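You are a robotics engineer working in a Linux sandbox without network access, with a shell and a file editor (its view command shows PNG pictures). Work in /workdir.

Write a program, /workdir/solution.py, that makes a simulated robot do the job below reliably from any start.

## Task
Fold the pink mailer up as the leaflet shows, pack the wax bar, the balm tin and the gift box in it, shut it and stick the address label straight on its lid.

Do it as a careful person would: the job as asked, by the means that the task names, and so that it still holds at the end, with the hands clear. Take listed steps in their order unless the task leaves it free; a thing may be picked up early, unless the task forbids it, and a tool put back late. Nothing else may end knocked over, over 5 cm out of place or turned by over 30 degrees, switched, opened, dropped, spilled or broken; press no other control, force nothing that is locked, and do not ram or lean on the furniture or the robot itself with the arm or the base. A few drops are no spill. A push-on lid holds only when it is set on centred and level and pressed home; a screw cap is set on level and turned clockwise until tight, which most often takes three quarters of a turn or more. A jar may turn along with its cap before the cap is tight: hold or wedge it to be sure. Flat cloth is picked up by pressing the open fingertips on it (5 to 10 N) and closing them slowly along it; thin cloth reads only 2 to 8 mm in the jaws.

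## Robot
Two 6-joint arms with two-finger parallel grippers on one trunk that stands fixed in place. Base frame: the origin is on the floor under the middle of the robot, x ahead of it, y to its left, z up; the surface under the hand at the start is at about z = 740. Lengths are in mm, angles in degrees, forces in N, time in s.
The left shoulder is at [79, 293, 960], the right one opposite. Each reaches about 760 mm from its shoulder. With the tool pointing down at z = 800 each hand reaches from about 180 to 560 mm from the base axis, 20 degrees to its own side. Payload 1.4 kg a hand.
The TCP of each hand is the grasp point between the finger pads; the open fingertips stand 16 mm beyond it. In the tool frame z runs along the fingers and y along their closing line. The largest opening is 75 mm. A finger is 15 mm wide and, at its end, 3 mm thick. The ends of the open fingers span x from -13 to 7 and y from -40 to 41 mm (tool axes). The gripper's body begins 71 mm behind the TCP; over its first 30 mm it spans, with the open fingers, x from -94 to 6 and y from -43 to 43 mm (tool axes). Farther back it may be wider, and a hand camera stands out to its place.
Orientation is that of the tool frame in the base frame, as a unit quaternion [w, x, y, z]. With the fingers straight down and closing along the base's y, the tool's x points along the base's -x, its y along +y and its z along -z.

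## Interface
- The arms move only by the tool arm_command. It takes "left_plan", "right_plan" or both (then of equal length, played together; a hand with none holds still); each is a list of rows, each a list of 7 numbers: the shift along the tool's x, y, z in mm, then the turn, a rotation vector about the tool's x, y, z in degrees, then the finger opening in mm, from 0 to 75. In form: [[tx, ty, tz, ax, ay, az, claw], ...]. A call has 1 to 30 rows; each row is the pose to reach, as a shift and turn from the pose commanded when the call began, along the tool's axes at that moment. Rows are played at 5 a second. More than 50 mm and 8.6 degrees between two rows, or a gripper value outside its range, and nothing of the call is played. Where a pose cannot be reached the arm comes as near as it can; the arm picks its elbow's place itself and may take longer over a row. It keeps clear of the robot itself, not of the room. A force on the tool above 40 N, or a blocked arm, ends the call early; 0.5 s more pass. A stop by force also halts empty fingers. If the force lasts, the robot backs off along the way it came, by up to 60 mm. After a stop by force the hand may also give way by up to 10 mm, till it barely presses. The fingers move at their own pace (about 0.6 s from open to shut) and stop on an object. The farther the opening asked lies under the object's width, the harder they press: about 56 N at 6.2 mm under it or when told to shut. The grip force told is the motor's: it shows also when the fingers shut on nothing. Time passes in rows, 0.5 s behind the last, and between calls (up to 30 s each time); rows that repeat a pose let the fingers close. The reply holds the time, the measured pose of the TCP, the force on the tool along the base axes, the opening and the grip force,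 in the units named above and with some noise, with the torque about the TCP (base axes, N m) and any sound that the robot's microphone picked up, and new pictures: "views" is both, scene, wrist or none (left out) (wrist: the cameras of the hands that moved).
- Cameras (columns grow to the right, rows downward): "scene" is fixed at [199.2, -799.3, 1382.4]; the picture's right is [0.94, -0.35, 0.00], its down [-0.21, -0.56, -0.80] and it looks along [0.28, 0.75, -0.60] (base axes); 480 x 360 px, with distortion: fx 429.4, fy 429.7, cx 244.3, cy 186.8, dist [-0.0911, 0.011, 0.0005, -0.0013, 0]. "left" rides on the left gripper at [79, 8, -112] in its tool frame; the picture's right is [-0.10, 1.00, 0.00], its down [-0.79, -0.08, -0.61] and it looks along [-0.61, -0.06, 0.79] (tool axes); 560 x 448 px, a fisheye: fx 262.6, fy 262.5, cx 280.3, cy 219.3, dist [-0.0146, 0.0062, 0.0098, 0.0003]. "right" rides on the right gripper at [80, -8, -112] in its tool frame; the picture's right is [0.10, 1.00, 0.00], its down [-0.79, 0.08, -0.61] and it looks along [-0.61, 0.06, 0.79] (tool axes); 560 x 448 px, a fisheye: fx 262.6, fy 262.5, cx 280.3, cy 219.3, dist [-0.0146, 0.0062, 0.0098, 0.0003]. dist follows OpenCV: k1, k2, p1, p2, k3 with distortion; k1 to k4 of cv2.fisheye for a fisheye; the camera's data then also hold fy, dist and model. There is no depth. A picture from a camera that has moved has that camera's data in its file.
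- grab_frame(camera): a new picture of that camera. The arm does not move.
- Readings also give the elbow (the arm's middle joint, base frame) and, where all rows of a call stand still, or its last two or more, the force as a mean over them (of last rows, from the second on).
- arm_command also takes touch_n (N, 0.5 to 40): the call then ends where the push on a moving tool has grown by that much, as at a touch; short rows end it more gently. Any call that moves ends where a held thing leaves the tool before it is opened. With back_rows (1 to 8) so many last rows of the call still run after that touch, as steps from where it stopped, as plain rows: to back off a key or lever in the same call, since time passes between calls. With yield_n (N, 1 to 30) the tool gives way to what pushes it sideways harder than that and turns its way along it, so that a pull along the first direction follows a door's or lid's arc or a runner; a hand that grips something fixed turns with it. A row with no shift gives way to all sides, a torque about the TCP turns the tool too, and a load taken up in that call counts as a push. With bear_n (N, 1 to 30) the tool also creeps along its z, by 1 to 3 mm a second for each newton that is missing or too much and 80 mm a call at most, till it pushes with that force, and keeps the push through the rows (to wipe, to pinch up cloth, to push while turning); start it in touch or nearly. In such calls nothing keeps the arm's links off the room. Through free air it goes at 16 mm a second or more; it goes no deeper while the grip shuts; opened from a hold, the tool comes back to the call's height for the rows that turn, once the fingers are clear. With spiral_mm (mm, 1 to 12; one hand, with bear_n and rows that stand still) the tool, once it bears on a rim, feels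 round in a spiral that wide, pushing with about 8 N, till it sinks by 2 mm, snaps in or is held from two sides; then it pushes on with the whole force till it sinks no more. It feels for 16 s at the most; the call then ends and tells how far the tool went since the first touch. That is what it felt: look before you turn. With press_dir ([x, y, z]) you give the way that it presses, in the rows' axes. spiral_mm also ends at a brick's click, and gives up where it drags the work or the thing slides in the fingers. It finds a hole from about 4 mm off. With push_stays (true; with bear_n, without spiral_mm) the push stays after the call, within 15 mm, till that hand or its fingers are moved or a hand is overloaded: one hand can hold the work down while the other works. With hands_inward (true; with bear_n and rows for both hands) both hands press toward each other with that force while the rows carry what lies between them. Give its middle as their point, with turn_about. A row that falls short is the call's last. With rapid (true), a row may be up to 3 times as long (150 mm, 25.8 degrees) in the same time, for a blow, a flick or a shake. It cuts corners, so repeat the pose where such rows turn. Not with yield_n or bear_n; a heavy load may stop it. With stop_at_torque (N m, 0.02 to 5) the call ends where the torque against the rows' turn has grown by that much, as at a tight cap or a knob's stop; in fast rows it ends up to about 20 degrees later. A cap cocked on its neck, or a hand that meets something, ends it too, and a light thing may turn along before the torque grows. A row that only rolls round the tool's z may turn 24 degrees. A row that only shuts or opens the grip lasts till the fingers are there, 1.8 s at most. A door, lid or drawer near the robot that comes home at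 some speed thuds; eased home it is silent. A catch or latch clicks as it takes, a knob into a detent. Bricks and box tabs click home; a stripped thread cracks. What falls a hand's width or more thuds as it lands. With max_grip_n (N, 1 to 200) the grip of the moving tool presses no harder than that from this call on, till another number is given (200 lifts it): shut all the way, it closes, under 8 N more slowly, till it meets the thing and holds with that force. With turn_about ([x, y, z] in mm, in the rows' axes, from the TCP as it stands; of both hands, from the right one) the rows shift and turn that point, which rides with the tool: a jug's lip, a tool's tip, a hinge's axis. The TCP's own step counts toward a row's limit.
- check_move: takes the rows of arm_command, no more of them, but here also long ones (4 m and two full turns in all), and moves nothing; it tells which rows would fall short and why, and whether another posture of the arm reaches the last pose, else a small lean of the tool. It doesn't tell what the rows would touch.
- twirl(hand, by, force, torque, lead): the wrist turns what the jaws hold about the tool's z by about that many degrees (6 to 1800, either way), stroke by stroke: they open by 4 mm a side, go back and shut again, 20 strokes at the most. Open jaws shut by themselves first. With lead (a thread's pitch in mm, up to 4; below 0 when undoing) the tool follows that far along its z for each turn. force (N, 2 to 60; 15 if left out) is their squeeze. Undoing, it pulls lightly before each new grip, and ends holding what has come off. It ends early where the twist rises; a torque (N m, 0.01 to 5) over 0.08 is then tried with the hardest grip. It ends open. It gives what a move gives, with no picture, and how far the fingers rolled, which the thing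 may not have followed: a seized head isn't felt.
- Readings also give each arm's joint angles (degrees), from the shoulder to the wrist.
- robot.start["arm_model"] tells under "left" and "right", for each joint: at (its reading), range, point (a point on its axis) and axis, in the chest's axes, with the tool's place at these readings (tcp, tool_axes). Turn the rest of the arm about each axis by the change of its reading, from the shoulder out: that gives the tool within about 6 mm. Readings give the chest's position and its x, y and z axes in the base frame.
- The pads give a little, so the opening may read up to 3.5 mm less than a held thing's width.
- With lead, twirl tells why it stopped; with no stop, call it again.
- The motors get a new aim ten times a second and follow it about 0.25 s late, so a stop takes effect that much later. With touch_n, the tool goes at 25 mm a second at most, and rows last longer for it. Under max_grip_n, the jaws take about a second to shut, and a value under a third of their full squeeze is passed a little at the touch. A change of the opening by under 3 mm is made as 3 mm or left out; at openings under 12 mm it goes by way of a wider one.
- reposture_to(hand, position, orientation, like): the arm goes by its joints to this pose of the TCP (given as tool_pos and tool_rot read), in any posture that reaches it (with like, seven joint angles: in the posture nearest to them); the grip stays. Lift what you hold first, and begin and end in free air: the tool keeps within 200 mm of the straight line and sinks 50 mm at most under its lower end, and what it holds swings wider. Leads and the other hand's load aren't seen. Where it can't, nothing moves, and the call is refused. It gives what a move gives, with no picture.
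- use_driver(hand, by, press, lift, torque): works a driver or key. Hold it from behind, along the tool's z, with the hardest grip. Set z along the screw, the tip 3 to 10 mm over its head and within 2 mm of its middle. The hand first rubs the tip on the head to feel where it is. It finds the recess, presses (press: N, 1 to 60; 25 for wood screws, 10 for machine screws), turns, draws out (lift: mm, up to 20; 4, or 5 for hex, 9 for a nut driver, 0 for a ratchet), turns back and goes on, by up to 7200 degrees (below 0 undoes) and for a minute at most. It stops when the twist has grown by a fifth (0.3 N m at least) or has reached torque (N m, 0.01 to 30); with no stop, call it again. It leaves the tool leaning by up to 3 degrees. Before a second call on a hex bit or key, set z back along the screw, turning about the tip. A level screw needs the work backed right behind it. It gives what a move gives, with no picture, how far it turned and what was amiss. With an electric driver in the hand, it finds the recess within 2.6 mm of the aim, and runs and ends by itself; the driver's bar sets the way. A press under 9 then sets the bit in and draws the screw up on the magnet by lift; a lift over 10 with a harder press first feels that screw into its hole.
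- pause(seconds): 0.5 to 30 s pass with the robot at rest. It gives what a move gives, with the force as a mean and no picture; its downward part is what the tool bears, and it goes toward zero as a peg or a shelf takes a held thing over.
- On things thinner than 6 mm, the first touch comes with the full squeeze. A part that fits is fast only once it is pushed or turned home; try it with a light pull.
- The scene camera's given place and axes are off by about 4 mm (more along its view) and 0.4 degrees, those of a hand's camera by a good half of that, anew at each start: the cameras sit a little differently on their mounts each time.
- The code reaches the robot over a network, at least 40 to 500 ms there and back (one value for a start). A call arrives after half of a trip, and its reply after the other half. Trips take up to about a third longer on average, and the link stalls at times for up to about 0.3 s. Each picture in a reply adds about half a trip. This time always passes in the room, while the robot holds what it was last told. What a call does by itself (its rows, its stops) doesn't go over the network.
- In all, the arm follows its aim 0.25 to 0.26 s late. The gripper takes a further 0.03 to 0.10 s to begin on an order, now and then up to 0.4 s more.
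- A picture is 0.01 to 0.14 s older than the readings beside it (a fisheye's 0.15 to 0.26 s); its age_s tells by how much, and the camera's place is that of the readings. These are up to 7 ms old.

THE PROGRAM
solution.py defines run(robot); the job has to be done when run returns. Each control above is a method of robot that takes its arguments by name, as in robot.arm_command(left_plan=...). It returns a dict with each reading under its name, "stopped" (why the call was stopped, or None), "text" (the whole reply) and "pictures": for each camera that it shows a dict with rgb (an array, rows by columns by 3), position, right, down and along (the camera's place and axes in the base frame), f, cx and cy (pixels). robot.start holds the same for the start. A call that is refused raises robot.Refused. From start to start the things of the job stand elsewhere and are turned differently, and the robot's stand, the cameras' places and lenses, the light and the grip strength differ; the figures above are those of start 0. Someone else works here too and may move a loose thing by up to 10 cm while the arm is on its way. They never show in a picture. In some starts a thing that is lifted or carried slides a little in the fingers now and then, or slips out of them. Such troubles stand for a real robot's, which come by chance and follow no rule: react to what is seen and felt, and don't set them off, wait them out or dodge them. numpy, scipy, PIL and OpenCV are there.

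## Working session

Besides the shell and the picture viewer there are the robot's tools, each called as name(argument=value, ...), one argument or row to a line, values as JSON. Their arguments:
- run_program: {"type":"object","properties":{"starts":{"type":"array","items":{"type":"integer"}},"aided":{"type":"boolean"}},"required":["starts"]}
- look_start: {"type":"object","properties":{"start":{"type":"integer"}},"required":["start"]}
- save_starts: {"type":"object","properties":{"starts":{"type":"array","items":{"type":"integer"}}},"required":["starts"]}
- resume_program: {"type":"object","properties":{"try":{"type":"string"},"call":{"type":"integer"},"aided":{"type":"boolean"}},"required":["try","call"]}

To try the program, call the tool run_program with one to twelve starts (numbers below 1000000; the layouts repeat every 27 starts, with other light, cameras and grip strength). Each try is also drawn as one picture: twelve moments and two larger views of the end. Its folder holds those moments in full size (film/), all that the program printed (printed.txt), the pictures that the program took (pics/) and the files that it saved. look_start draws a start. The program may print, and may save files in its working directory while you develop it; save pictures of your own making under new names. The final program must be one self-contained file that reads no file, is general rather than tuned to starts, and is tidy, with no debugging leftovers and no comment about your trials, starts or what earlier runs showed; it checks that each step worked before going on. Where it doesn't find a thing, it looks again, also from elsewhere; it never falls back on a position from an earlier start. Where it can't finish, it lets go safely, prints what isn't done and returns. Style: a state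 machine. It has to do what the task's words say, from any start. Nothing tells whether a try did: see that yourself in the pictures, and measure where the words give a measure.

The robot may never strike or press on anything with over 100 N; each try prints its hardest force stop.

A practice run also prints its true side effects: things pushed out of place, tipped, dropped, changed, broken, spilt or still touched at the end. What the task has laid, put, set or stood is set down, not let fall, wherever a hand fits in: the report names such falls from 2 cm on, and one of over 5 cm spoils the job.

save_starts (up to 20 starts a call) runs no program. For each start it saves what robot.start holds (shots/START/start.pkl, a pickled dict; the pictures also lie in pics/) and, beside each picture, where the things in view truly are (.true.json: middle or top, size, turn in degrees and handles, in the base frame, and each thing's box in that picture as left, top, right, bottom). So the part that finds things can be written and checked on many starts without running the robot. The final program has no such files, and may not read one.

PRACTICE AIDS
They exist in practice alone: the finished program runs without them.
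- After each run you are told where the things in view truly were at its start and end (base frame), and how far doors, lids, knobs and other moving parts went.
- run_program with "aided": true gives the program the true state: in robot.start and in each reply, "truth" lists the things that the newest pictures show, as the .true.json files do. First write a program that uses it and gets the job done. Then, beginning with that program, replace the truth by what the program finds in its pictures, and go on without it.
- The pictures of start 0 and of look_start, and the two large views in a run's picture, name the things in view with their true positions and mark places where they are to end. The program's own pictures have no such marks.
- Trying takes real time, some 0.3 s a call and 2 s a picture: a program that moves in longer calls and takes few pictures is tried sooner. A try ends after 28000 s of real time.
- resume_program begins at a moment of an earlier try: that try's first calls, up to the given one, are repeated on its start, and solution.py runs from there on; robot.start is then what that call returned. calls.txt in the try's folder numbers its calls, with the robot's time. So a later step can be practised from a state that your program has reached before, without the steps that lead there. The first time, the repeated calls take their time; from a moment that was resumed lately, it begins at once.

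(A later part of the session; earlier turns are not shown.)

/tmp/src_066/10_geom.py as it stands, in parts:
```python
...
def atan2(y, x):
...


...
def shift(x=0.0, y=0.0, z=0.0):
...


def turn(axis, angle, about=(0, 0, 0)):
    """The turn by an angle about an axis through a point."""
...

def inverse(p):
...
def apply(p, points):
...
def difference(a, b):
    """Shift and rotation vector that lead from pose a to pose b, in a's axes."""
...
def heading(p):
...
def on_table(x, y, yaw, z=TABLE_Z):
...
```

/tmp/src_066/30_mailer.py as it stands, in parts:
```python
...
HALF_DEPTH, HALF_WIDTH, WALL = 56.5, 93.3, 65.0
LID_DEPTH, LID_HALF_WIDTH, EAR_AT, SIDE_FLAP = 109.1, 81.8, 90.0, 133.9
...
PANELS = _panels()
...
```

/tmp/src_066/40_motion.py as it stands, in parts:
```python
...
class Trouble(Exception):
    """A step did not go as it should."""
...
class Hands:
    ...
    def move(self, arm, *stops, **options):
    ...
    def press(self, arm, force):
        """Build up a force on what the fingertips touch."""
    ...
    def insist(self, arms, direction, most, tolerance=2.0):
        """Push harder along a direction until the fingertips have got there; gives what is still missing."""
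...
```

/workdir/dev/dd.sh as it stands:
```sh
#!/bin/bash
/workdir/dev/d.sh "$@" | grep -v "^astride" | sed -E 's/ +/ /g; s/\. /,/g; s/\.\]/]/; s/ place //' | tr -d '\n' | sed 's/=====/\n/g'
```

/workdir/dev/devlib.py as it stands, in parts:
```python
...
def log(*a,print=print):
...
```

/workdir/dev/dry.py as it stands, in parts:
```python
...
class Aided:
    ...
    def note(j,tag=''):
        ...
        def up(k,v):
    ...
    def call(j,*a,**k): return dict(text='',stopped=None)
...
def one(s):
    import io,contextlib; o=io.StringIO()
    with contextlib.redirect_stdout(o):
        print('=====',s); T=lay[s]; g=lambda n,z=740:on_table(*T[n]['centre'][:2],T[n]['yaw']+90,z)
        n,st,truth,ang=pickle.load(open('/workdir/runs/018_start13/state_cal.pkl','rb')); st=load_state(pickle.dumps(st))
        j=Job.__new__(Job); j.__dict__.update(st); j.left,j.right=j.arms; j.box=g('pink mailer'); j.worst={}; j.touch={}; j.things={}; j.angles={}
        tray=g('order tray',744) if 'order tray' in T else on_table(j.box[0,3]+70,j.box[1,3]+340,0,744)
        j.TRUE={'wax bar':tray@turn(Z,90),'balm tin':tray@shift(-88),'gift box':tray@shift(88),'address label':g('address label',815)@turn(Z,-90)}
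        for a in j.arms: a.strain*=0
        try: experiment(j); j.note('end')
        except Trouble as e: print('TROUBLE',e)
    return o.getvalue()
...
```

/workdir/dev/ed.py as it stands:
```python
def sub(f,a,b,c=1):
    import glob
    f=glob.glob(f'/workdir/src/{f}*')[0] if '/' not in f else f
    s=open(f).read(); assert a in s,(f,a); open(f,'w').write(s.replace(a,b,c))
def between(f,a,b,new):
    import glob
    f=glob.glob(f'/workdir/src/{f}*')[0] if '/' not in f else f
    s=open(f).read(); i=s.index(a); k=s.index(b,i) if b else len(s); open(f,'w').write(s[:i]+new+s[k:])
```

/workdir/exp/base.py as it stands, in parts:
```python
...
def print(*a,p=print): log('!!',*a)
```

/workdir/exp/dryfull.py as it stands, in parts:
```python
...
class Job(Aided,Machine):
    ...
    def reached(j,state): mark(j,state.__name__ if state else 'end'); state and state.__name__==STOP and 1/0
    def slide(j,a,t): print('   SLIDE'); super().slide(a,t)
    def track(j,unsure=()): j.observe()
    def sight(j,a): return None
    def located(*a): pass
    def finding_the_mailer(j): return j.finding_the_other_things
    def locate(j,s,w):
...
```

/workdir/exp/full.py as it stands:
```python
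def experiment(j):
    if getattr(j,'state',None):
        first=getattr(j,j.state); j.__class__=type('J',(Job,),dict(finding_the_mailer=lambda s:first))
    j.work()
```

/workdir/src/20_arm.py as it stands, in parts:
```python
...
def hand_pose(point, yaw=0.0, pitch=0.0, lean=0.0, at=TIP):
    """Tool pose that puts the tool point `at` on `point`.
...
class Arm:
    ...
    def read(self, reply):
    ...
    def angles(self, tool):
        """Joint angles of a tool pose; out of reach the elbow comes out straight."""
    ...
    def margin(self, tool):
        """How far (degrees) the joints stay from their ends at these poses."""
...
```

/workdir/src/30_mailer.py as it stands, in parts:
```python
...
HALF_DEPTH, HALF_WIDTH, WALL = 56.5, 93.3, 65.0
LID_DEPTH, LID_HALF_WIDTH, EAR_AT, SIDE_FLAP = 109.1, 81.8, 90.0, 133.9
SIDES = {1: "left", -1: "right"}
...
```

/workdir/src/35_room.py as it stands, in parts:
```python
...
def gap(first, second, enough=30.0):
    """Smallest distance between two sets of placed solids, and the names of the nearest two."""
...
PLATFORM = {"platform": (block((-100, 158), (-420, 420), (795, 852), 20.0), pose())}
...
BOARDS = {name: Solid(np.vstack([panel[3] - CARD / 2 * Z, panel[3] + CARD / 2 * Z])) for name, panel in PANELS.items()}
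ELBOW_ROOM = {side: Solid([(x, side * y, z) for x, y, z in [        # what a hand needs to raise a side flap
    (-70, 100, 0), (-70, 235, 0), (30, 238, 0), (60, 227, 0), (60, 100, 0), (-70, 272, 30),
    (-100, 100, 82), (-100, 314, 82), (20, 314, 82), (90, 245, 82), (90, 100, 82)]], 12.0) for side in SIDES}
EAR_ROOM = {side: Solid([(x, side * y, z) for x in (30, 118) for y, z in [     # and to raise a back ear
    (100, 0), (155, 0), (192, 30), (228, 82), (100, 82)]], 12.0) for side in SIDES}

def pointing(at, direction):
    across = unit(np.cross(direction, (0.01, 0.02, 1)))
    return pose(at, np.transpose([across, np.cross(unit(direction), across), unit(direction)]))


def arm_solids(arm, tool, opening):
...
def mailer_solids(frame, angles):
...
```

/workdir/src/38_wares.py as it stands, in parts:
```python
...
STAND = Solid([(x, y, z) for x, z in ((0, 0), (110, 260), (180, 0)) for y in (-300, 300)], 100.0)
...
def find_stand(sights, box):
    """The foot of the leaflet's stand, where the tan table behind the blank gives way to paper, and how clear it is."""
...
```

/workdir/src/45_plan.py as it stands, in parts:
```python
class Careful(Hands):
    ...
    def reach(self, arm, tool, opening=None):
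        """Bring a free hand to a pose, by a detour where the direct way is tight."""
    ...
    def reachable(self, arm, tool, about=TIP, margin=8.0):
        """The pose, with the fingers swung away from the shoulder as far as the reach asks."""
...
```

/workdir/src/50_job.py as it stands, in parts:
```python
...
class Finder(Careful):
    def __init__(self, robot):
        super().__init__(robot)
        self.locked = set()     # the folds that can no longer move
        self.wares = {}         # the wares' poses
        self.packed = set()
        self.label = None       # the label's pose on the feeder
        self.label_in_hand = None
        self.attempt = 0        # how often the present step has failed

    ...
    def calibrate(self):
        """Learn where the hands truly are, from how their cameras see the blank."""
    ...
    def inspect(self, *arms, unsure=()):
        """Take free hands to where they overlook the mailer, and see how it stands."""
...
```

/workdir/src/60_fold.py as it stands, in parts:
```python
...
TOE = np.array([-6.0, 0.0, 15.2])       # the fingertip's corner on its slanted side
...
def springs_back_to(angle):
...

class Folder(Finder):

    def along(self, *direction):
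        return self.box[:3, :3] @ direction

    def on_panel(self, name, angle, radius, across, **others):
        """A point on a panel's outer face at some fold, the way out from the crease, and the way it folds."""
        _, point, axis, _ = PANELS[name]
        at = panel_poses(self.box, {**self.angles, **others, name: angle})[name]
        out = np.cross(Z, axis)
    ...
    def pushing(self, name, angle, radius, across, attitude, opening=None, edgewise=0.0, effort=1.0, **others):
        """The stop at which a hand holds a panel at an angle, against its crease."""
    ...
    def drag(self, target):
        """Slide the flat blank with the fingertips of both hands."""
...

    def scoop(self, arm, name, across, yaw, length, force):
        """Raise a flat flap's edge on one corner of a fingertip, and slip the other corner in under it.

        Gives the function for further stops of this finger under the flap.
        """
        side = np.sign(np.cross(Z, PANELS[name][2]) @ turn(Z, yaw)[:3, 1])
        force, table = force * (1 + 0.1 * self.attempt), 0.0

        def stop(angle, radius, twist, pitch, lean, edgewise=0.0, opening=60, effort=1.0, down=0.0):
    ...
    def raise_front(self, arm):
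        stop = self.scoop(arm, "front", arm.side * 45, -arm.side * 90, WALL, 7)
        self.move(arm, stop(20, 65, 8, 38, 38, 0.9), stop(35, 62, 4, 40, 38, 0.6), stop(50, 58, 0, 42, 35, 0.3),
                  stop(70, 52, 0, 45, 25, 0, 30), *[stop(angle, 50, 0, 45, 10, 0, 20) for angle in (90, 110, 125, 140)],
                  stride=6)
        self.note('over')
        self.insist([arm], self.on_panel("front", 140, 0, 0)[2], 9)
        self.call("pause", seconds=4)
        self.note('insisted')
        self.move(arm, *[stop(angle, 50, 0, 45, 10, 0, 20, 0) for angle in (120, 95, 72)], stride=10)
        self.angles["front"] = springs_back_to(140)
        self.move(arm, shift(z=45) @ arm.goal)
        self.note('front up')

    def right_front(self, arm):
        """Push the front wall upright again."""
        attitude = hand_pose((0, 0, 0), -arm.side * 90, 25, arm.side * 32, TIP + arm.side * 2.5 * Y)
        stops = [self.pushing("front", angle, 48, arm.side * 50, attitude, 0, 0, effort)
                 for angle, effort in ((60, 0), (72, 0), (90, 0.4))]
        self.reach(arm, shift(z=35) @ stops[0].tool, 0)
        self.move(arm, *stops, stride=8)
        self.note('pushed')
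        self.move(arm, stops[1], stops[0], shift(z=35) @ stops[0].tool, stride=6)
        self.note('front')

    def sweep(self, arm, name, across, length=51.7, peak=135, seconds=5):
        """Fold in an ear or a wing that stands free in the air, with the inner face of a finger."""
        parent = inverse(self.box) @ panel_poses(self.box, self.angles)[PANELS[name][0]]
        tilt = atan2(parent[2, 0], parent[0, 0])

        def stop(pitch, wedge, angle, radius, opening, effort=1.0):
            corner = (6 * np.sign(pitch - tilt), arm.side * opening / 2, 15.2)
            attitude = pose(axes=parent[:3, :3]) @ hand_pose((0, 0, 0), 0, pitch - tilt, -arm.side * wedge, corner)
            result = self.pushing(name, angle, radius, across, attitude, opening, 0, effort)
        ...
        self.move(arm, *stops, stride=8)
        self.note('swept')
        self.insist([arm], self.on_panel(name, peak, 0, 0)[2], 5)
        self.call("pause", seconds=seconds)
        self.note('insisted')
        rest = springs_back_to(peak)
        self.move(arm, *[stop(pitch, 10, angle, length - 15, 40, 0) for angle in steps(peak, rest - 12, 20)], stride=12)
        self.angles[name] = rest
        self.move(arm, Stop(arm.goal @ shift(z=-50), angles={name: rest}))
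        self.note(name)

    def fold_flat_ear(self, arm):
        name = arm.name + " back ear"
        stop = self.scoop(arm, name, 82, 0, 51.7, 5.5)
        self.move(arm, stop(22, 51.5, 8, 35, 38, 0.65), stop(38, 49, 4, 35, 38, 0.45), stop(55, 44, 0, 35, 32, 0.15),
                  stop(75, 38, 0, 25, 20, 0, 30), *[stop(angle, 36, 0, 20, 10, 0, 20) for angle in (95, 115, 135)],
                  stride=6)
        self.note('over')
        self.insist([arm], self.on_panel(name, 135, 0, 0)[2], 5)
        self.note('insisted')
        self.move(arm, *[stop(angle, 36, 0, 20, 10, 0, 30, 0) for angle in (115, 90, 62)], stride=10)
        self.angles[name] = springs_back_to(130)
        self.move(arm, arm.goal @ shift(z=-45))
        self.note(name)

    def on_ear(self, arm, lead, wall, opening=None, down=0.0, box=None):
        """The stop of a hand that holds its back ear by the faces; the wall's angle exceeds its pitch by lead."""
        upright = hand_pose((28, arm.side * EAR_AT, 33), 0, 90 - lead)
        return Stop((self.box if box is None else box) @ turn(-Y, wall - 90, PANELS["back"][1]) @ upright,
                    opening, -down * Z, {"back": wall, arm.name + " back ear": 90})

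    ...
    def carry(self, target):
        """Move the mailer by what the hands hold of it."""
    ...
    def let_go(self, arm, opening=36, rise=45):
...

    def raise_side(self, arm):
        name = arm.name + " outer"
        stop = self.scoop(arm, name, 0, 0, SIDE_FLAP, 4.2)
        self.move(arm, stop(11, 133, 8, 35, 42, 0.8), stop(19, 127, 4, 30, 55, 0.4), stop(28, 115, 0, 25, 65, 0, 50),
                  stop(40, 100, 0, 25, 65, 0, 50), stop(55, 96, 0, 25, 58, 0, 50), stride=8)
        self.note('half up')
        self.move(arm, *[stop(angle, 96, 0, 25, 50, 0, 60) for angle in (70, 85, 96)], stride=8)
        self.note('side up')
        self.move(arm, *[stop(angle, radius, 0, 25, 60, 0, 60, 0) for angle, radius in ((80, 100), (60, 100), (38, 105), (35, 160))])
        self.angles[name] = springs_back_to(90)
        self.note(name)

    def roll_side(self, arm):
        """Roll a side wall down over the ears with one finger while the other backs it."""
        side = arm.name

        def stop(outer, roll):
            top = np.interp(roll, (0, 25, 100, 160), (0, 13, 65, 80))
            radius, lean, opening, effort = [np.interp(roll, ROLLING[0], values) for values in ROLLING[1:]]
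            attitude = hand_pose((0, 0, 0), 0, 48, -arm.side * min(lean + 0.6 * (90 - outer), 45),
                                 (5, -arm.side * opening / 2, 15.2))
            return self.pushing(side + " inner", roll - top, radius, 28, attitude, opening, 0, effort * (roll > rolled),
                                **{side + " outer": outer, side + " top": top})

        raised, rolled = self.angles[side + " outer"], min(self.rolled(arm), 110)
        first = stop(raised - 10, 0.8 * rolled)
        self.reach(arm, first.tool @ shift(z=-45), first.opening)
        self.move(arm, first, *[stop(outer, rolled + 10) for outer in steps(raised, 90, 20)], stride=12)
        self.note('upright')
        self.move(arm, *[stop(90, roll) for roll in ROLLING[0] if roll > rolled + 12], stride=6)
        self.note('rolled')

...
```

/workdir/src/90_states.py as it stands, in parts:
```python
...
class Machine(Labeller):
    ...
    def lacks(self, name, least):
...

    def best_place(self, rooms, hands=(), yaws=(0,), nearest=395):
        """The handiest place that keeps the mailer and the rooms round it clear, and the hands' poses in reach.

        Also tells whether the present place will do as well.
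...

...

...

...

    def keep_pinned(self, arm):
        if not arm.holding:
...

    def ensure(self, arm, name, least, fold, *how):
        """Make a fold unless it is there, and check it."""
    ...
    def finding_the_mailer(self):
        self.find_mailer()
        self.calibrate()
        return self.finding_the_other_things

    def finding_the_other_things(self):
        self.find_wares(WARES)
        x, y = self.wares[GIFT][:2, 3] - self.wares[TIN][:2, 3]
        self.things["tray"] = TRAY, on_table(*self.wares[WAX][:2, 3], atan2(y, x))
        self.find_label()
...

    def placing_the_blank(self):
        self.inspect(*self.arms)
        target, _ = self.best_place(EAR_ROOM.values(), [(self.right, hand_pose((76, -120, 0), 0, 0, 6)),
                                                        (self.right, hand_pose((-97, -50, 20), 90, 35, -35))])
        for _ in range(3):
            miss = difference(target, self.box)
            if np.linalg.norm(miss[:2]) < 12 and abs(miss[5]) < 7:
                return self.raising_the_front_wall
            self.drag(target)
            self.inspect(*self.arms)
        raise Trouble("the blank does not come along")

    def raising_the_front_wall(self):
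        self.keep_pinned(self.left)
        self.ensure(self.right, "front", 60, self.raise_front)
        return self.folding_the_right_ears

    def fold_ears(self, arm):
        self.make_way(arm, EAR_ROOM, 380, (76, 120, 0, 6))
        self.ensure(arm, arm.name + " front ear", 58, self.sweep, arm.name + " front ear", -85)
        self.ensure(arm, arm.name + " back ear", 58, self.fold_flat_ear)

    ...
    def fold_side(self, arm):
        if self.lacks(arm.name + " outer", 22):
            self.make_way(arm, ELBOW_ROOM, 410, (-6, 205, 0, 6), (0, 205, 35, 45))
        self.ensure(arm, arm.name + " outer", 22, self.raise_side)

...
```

```bash
cd /workdir && cat > /tmp/e.py <<'EOF'
exec(open('/workdir/dev/ed.py').read())
sub('60','''class Folder(Finder):
''','''class Flap:
    """A flat flap, and how a finger raises it: one corner of its tip lifts the edge, the other slips in under it.

    A row holds the flap's angle, the finger's distance from the crease, the hand's twist, pitch and lean,
    the share of the force that acts along the flap, and the opening.
    """

    def __init__(self, name, across, yaw, length, force, *rows):
        self.name, self.across, self.yaw, self.length, self.force = name, across, yaw, length, force
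        self.finger = np.sign(np.cross(Z, PANELS[name][2]) @ turn(Z, yaw)[:3, 1])
        self.table = 0.0        # the height at which the finger has felt the table
        lift = atan2(7.5, length)
        self.landing = (0, length + 8, -8, 0, 6, 0, 60)
        self.lifting = [(0.7 * lift, length, -8, 25, 6, 1, 60), (lift, length, -8, 35, 35, 1, 60),
                        (lift, length, 8, 35, 35, 0.9, 60)]
        self.rows = rows


def front_wall(arm):
    return Flap("front", arm.side * 45, -arm.side * 90, WALL, 7,
                (20, 65, 8, 38, 38, 0.9, 60), (35, 62, 4, 40, 38, 0.6, 60), (50, 58, 0, 42, 35, 0.3, 60),
                (70, 52, 0, 45, 25, 0, 30), *[(angle, 50, 0, 45, 10, 0, 20) for angle in (90, 110, 125, 140)])


def back_ear(arm):
    return Flap(arm.name + " back ear", 82, 0, EAR, 5.5,
                (22, 51.5, 8, 35, 38, 0.65, 60), (38, 49, 4, 35, 38, 0.45, 60), (55, 44, 0, 35, 32, 0.15, 60),
                (75, 38, 0, 25, 20, 0, 30), *[(angle, 36, 0, 20, 10, 0, 20) for angle in (95, 115, 135)])


def side_wall(arm):
    return Flap(arm.name + " outer", 0, 0, SIDE_FLAP, 4.2,
                (11, 133, 8, 35, 42, 0.8, 60), (19, 127, 4, 30, 55, 0.4, 60), (28, 115, 0, 25, 65, 0, 50),
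                (40, 100, 0, 25, 65, 0, 50), (55, 96, 0, 25, 58, 0, 50),
                *[(angle, 96, 0, 25, 50, 0, 60) for angle in (70, 85, 96)])


class Folder(Finder):
''')
sub('30','LID_DEPTH, LID_HALF_WIDTH, EAR_AT, SIDE_FLAP = 109.1, 81.8, 90.0, 133.9','LID_DEPTH, LID_HALF_WIDTH, EAR, EAR_AT, SIDE_FLAP = 109.1, 81.8, 51.7, 90.0, 133.9')
sub('60','length=51.7','length=EAR')
between('60','    def scoop(self','    def right_front','''    def under(self, flap, angle, radius, twist, pitch, lean, share, opening, effort=1.0, down=0.0):
        """The stop of a hand for a row of a flap."""
        attitude = hand_pose((0, 0, flap.table), flap.yaw + flap.finger * twist, pitch, -flap.finger * lean,
                             TOE + flap.finger * opening / 2 * Y)
        stop = self.pushing(flap.name, angle, radius, flap.across, attitude, opening,
                            share * flap.force * (1 + 0.1 * self.attempt), effort)
        stop.push -= down * Z
        return stop

    def scoop(self, arm, flap):
        """Feel for the table beside a flat flap, push against its edge, and fold it up."""
        def toe():
            """How far the fingertip's corner is beyond the flap's edge, and how high."""
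            edge, out, _ = self.on_panel(flap.name, 0, flap.length, flap.across)
            return np.array([out, Z]) @ (apply(arm.tool, TOE + flap.finger * arm.width / 2 * Y) - edge)

        beside = self.under(flap, *flap.landing)
        self.reach(arm, self.reachable(arm, shift(z=40) @ beside.tool), beside.opening)
        self.move(arm, beside, stride=15)
        self.press(arm, -5 * Z)
        flap.table = np.clip(toe()[1], -3, 3)
        self.move(arm, *[self.under(flap, 0, flap.length - 1, -8, 0, 6, share, 60, down=down) for share, down in (
            (0.3, 5), (0.6, 5), (0.8, 4.5), (1, 4), (1, 3), (1, 2), (1, 2))], stride=3)
        self.note(('toe', round(float(flap.table), 1), *toe().round(1).tolist()))
        if toe()[0] < -10 and self.angles.get(flap.name, 0) < 3:
            raise Trouble(f"the finger has slid over the {flap.name}")
        self.move(arm, *[self.under(flap, *row) for row in flap.lifting], stride=4, twist=4)
        self.note('under')
        self.move(arm, *[self.under(flap, *row) for row in flap.rows], stride=5 + flap.length / 50)
        self.note('over')

    def raise_front(self, arm):
        flap = front_wall(arm)
        self.scoop(arm, flap)
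        self.insist([arm], self.on_panel("front", 140, 0, 0)[2], 9)
        self.call("pause", seconds=4)
        self.move(arm, *[self.under(flap, angle, 50, 0, 45, 10, 0, 20, 0) for angle in (120, 95, 72)], stride=10)
        self.angles["front"] = springs_back_to(140)
        self.move(arm, shift(z=45) @ arm.goal)

''')
between('60','    def fold_flat_ear(self','    def on_ear','''    def fold_flat_ear(self, arm):
        flap = back_ear(arm)
        self.scoop(arm, flap)
        self.insist([arm], self.on_panel(flap.name, 135, 0, 0)[2], 5)
        self.move(arm, *[self.under(flap, angle, 36, 0, 20, 10, 0, 30, 0) for angle in (115, 90, 62)], stride=10)
        self.angles[flap.name] = springs_back_to(135)
        self.move(arm, arm.goal @ shift(z=-45))

''')
between('60','    def raise_side(self','    def roll_side','''    def raise_side(self, arm):
        flap = side_wall(arm)
        self.scoop(arm, flap)
        self.move(arm, *[self.under(flap, angle, radius, 0, 25, 60, 0, 60, 0)
                         for angle, radius in ((80, 100), (60, 100), (38, 105), (35, 160))])
        self.angles[flap.name] = springs_back_to(93)

''')
sub('60','''        self.note('insisted')
        rest''','''        rest''')
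sub('60','''angles={name: rest}))
        self.note(name)''','''angles={name: rest}))''')
between('35','ELBOW_ROOM =','\n\ndef pointing','')
between('90','    def best_place','    def keep_pinned','''    def best_place(self, works=(), room=None, yaws=(0,), nearest=0):
        """The handiest place at which the mailer, a room round it and the hands at their stops keep clear of things.

        Also tells whether the present place will do as well.
        """
        solids = {**mailer_solids(self.box, self.angles), **({"room": (room, self.box)} if room else {})}

        def leeway(change, least):
            if change is not changes[0]:
                least = 2 * gap({name: (solid, change @ at) for name, (solid, at) in solids.items()},
                                self.things, least / 2 + 1)[0] - 2
            for arm, stop in works:
                if least > -20:
                    hand = arm_solids(arm, change @ stop.tool, stop.opening)
                    least = gap(hand, self.things, gap(hand, PLATFORM, least + 5)[0] - 5)[0]
            return least

        places = np.array([self.box] + [on_table(x, y, yaw) for x in range(350, 471, 10) if x >= nearest
                                        for y in range(-170, 120, 8) for yaw in yaws])
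        changes = list(places @ inverse(self.box))
        ease = np.min([[18] * len(places)] + [arm.margin(changes @ stop.tool) + 4 for arm, stop in works], 0) * 1.0
        x, y = places[:, :2, 3].T
        costs = 2 * np.abs(x - 410) + np.abs(y + 10) + 6 * np.abs([heading(place) for place in places])
        best = None
        for i in np.argsort((costs - 30 * ease)[1:]) + 1:
            if best is None or costs[i] - 30 * ease[i] < costs[best] - 30 * ease[best]:
                ease[i] = leeway(changes[i], ease[i])
                best = min(i, best or i, key=lambda k: costs[k] - 30 * ease[k])
        present = leeway(changes[0], ease[0])
        log('   place', np.r_[places[best, :2, 3], heading(places[best]), present, ease[best]].round())
        return places[best], present > min(ease[best], 10) - 4 and x[0] >= nearest - 5

    def place_for(self, arm, flap, **limits):
        rows = [flap.landing, flap.lifting[1], *flap.rows[:4]]
        return self.best_place([(arm, self.under(flap, *row)) for row in rows], **limits)

    def centre_mailer(self, room):
        target, _ = self.best_place(room=room)
        if np.abs(difference(self.box, target) * (1, 1, 0, 0, 0, 4)).max() > 12:
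            self.carry(target)

    def make_way(self, arm, flap):
        """Bring the blank to where a hand can raise a flap, and pin it with the other hand."""
        other = self.other(arm)
        if arm.holding:
            self.let_go(arm)
            self.inspect(*self.arms)
        target, will_do = self.place_for(arm, flap, yaws=(0, arm.side * 8, arm.side * 16))
        if not will_do:
            if other.holding:
                self.let_go(other)
            self.slide(self.right, target)
            self.inspect(*self.arms)
        self.keep_pinned(other)

''')
between('90','    def placing_the_blank','    def fold_ears','''    def placing_the_blank(self):
        """The finger needs some table in front of the blank, so this comes no nearer than it was laid."""
        self.inspect(*self.arms)
        for _ in range(3):
            target, will_do = self.place_for(self.right, front_wall(self.right), nearest=min(self.table_edge + 140, 470))
            if will_do and abs(heading(self.box)) < 12:
                return self.raising_the_front_wall
            self.drag(target)
            self.inspect(*self.arms)
        raise Trouble("the blank does not come along")

    def raising_the_front_wall(self):
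        if self.attempt and self.left.holding and self.lacks("front", 5):
            self.table_edge += 15
            self.let_go(self.left)
            return self.placing_the_blank
        self.keep_pinned(self.left)
        self.ensure(self.right, "front", 60, self.raise_front)
        return self.folding_the_right_ears

''')
sub('90','self.make_way(arm, EAR_ROOM, 380, (76, 120, 0, 6))','self.make_way(arm, back_ear(arm))')
sub('90','self.make_way(arm, ELBOW_ROOM, 410, (-6, 205, 0, 6), (0, 205, 35, 45))','self.make_way(arm, side_wall(arm))')
sub('90','''        self.calibrate()
''','''        self.calibrate()
        self.table_edge = self.box[0, 3] - 142
        stand, clarity = find_stand([self.sight(arm) for arm in self.arms], self.box)
        log('stand', stand[:2, 3], heading(stand), clarity)
        if clarity > 0.25:
            self.things["leaflet"] = STAND, stand
''')
sub('50','''        self.attempt = 0''','''        self.table_edge = None  # the table reaches at least this near
        self.attempt = 0''')
sub('/workdir/exp/dryfull.py','def finding_the_mailer(j): return','def finding_the_mailer(j): j.table_edge=j.box[0,3]-142; j.things["leaflet"]=STAND,j.TRUE["stand"]; return')
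sub('/workdir/dev/dry.py',"j.TRUE={","j.TRUE={'stand':T['stand'],")
sub('/workdir/exp/dryfull.py',"    def slide(","    def drag(j,t): print('   DRAG'); super().drag(t)\n    def slide(")
EOF
python3 /tmp/e.py; python3 dev/build.py exp/full.py; time STOP=leaning_the_lid_back dev/dd.sh 0 2 4 8 9 14 16 17
```

```text
 0[460,-74,0,1,18] DRAG[460,-74,0,18,18][430,-74,0,18,18][400,-82,0,-10,18] SLIDE[ 370,-114,0,4,12] SLIDE pin (35, 90, 35) [(11, 'camera', 'feeder', 0)][410,6,0,-17,18] SLIDE heaved 41[410,-10,0,18,18] heaved 88[410,-10,0,18,18]
 2[380,-74,0,-15,3] DRAG[380,-74,0,3,3]under joint 0 r/2/2[370,-82,0,18,18][370,-82,0,18,18] sweep (30, 50) [(7, 'camera', 'platform', 0), (11, 'knuckles', 'o knuckles', 8)][ 370,-114,0,-3,15] SLIDE[370,-10,0,-18,18] SLIDE heaved 53[410,-10,0,18,18] heaved 88[410,-10,0,18,18]
 4[ 470,-114,0,13,17][ 410,-114,0,18,18][ 410,-122,8,-10,18] SLIDE sweep (30, 40) [(11, 'knuckles', 'o knuckles', 8)][ 410,-162,0,7,18][410,-26,0,-5,18] SLIDE heaved 47[410,-10,0,18,18] heaved 88[410,-10,0,18,18]
 8[380,38,0,13,2] DRAG[380,38,0,7,2][360,-10,0,18,18][360,-10,0,18,18] sweep (30, 50) [(10, 'camera', 'platform', 1), (11, 'knuckles', 'o knuckles', 8)][360,-10,0,2,16] SLIDE[370,54,0,-15,18] SLIDE heaved 47[410,-10,0,18,18] heaved 88[410,-10,0,18,18]
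 9[390,78,0,-33,16] DRAG[390,78,0,16,16][380,62,0,18,18][380,54,0,18,18][360,38,0,-3,16] SLIDE[390,118,-8,-20,15] SLIDE heaved 32[410,86,0,18,18] heaved 88[410,38,0,18,18]
 14[370,-10,0,-33,-1] DRAG[370,-10,0,-1,-1]under room 3 plate/platform/r/2[360,-10,0,18,18][360,-10,0,18,18] sweep (20, 50) [(6, 'knuckles', 'o knuckles', 8)][370,-42,0,12,16][360,86,0,-4,18] SLIDE heaved 41[410,-10,0,18,18] heaved 88[410,-10,0,18,18]
 16[460,-10,0,7,18] DRAG[460,-10,0,18,18][410,-10,0,-1,18] SLIDE[410,-10,0,18,18][410,-34,0,12,18][410,-10,0,18,18] heaved 47[410,-10,0,18,18] heaved 88[410,-10,0,18,18]
 17[420,-10,0,18,18] DRAG[420,-10,0,18,18][410,62,0,-12,18] SLIDE[410,-10,0,18,18][410,-10,0,5,18] SLIDE[410,94,0,-9,18] SLIDE heaved 26[380,-10,0,18,18] heaved 85[410,22,0,18,18]
real	2m35.971s
user	4m59.211s
sys	0m0.474s
```

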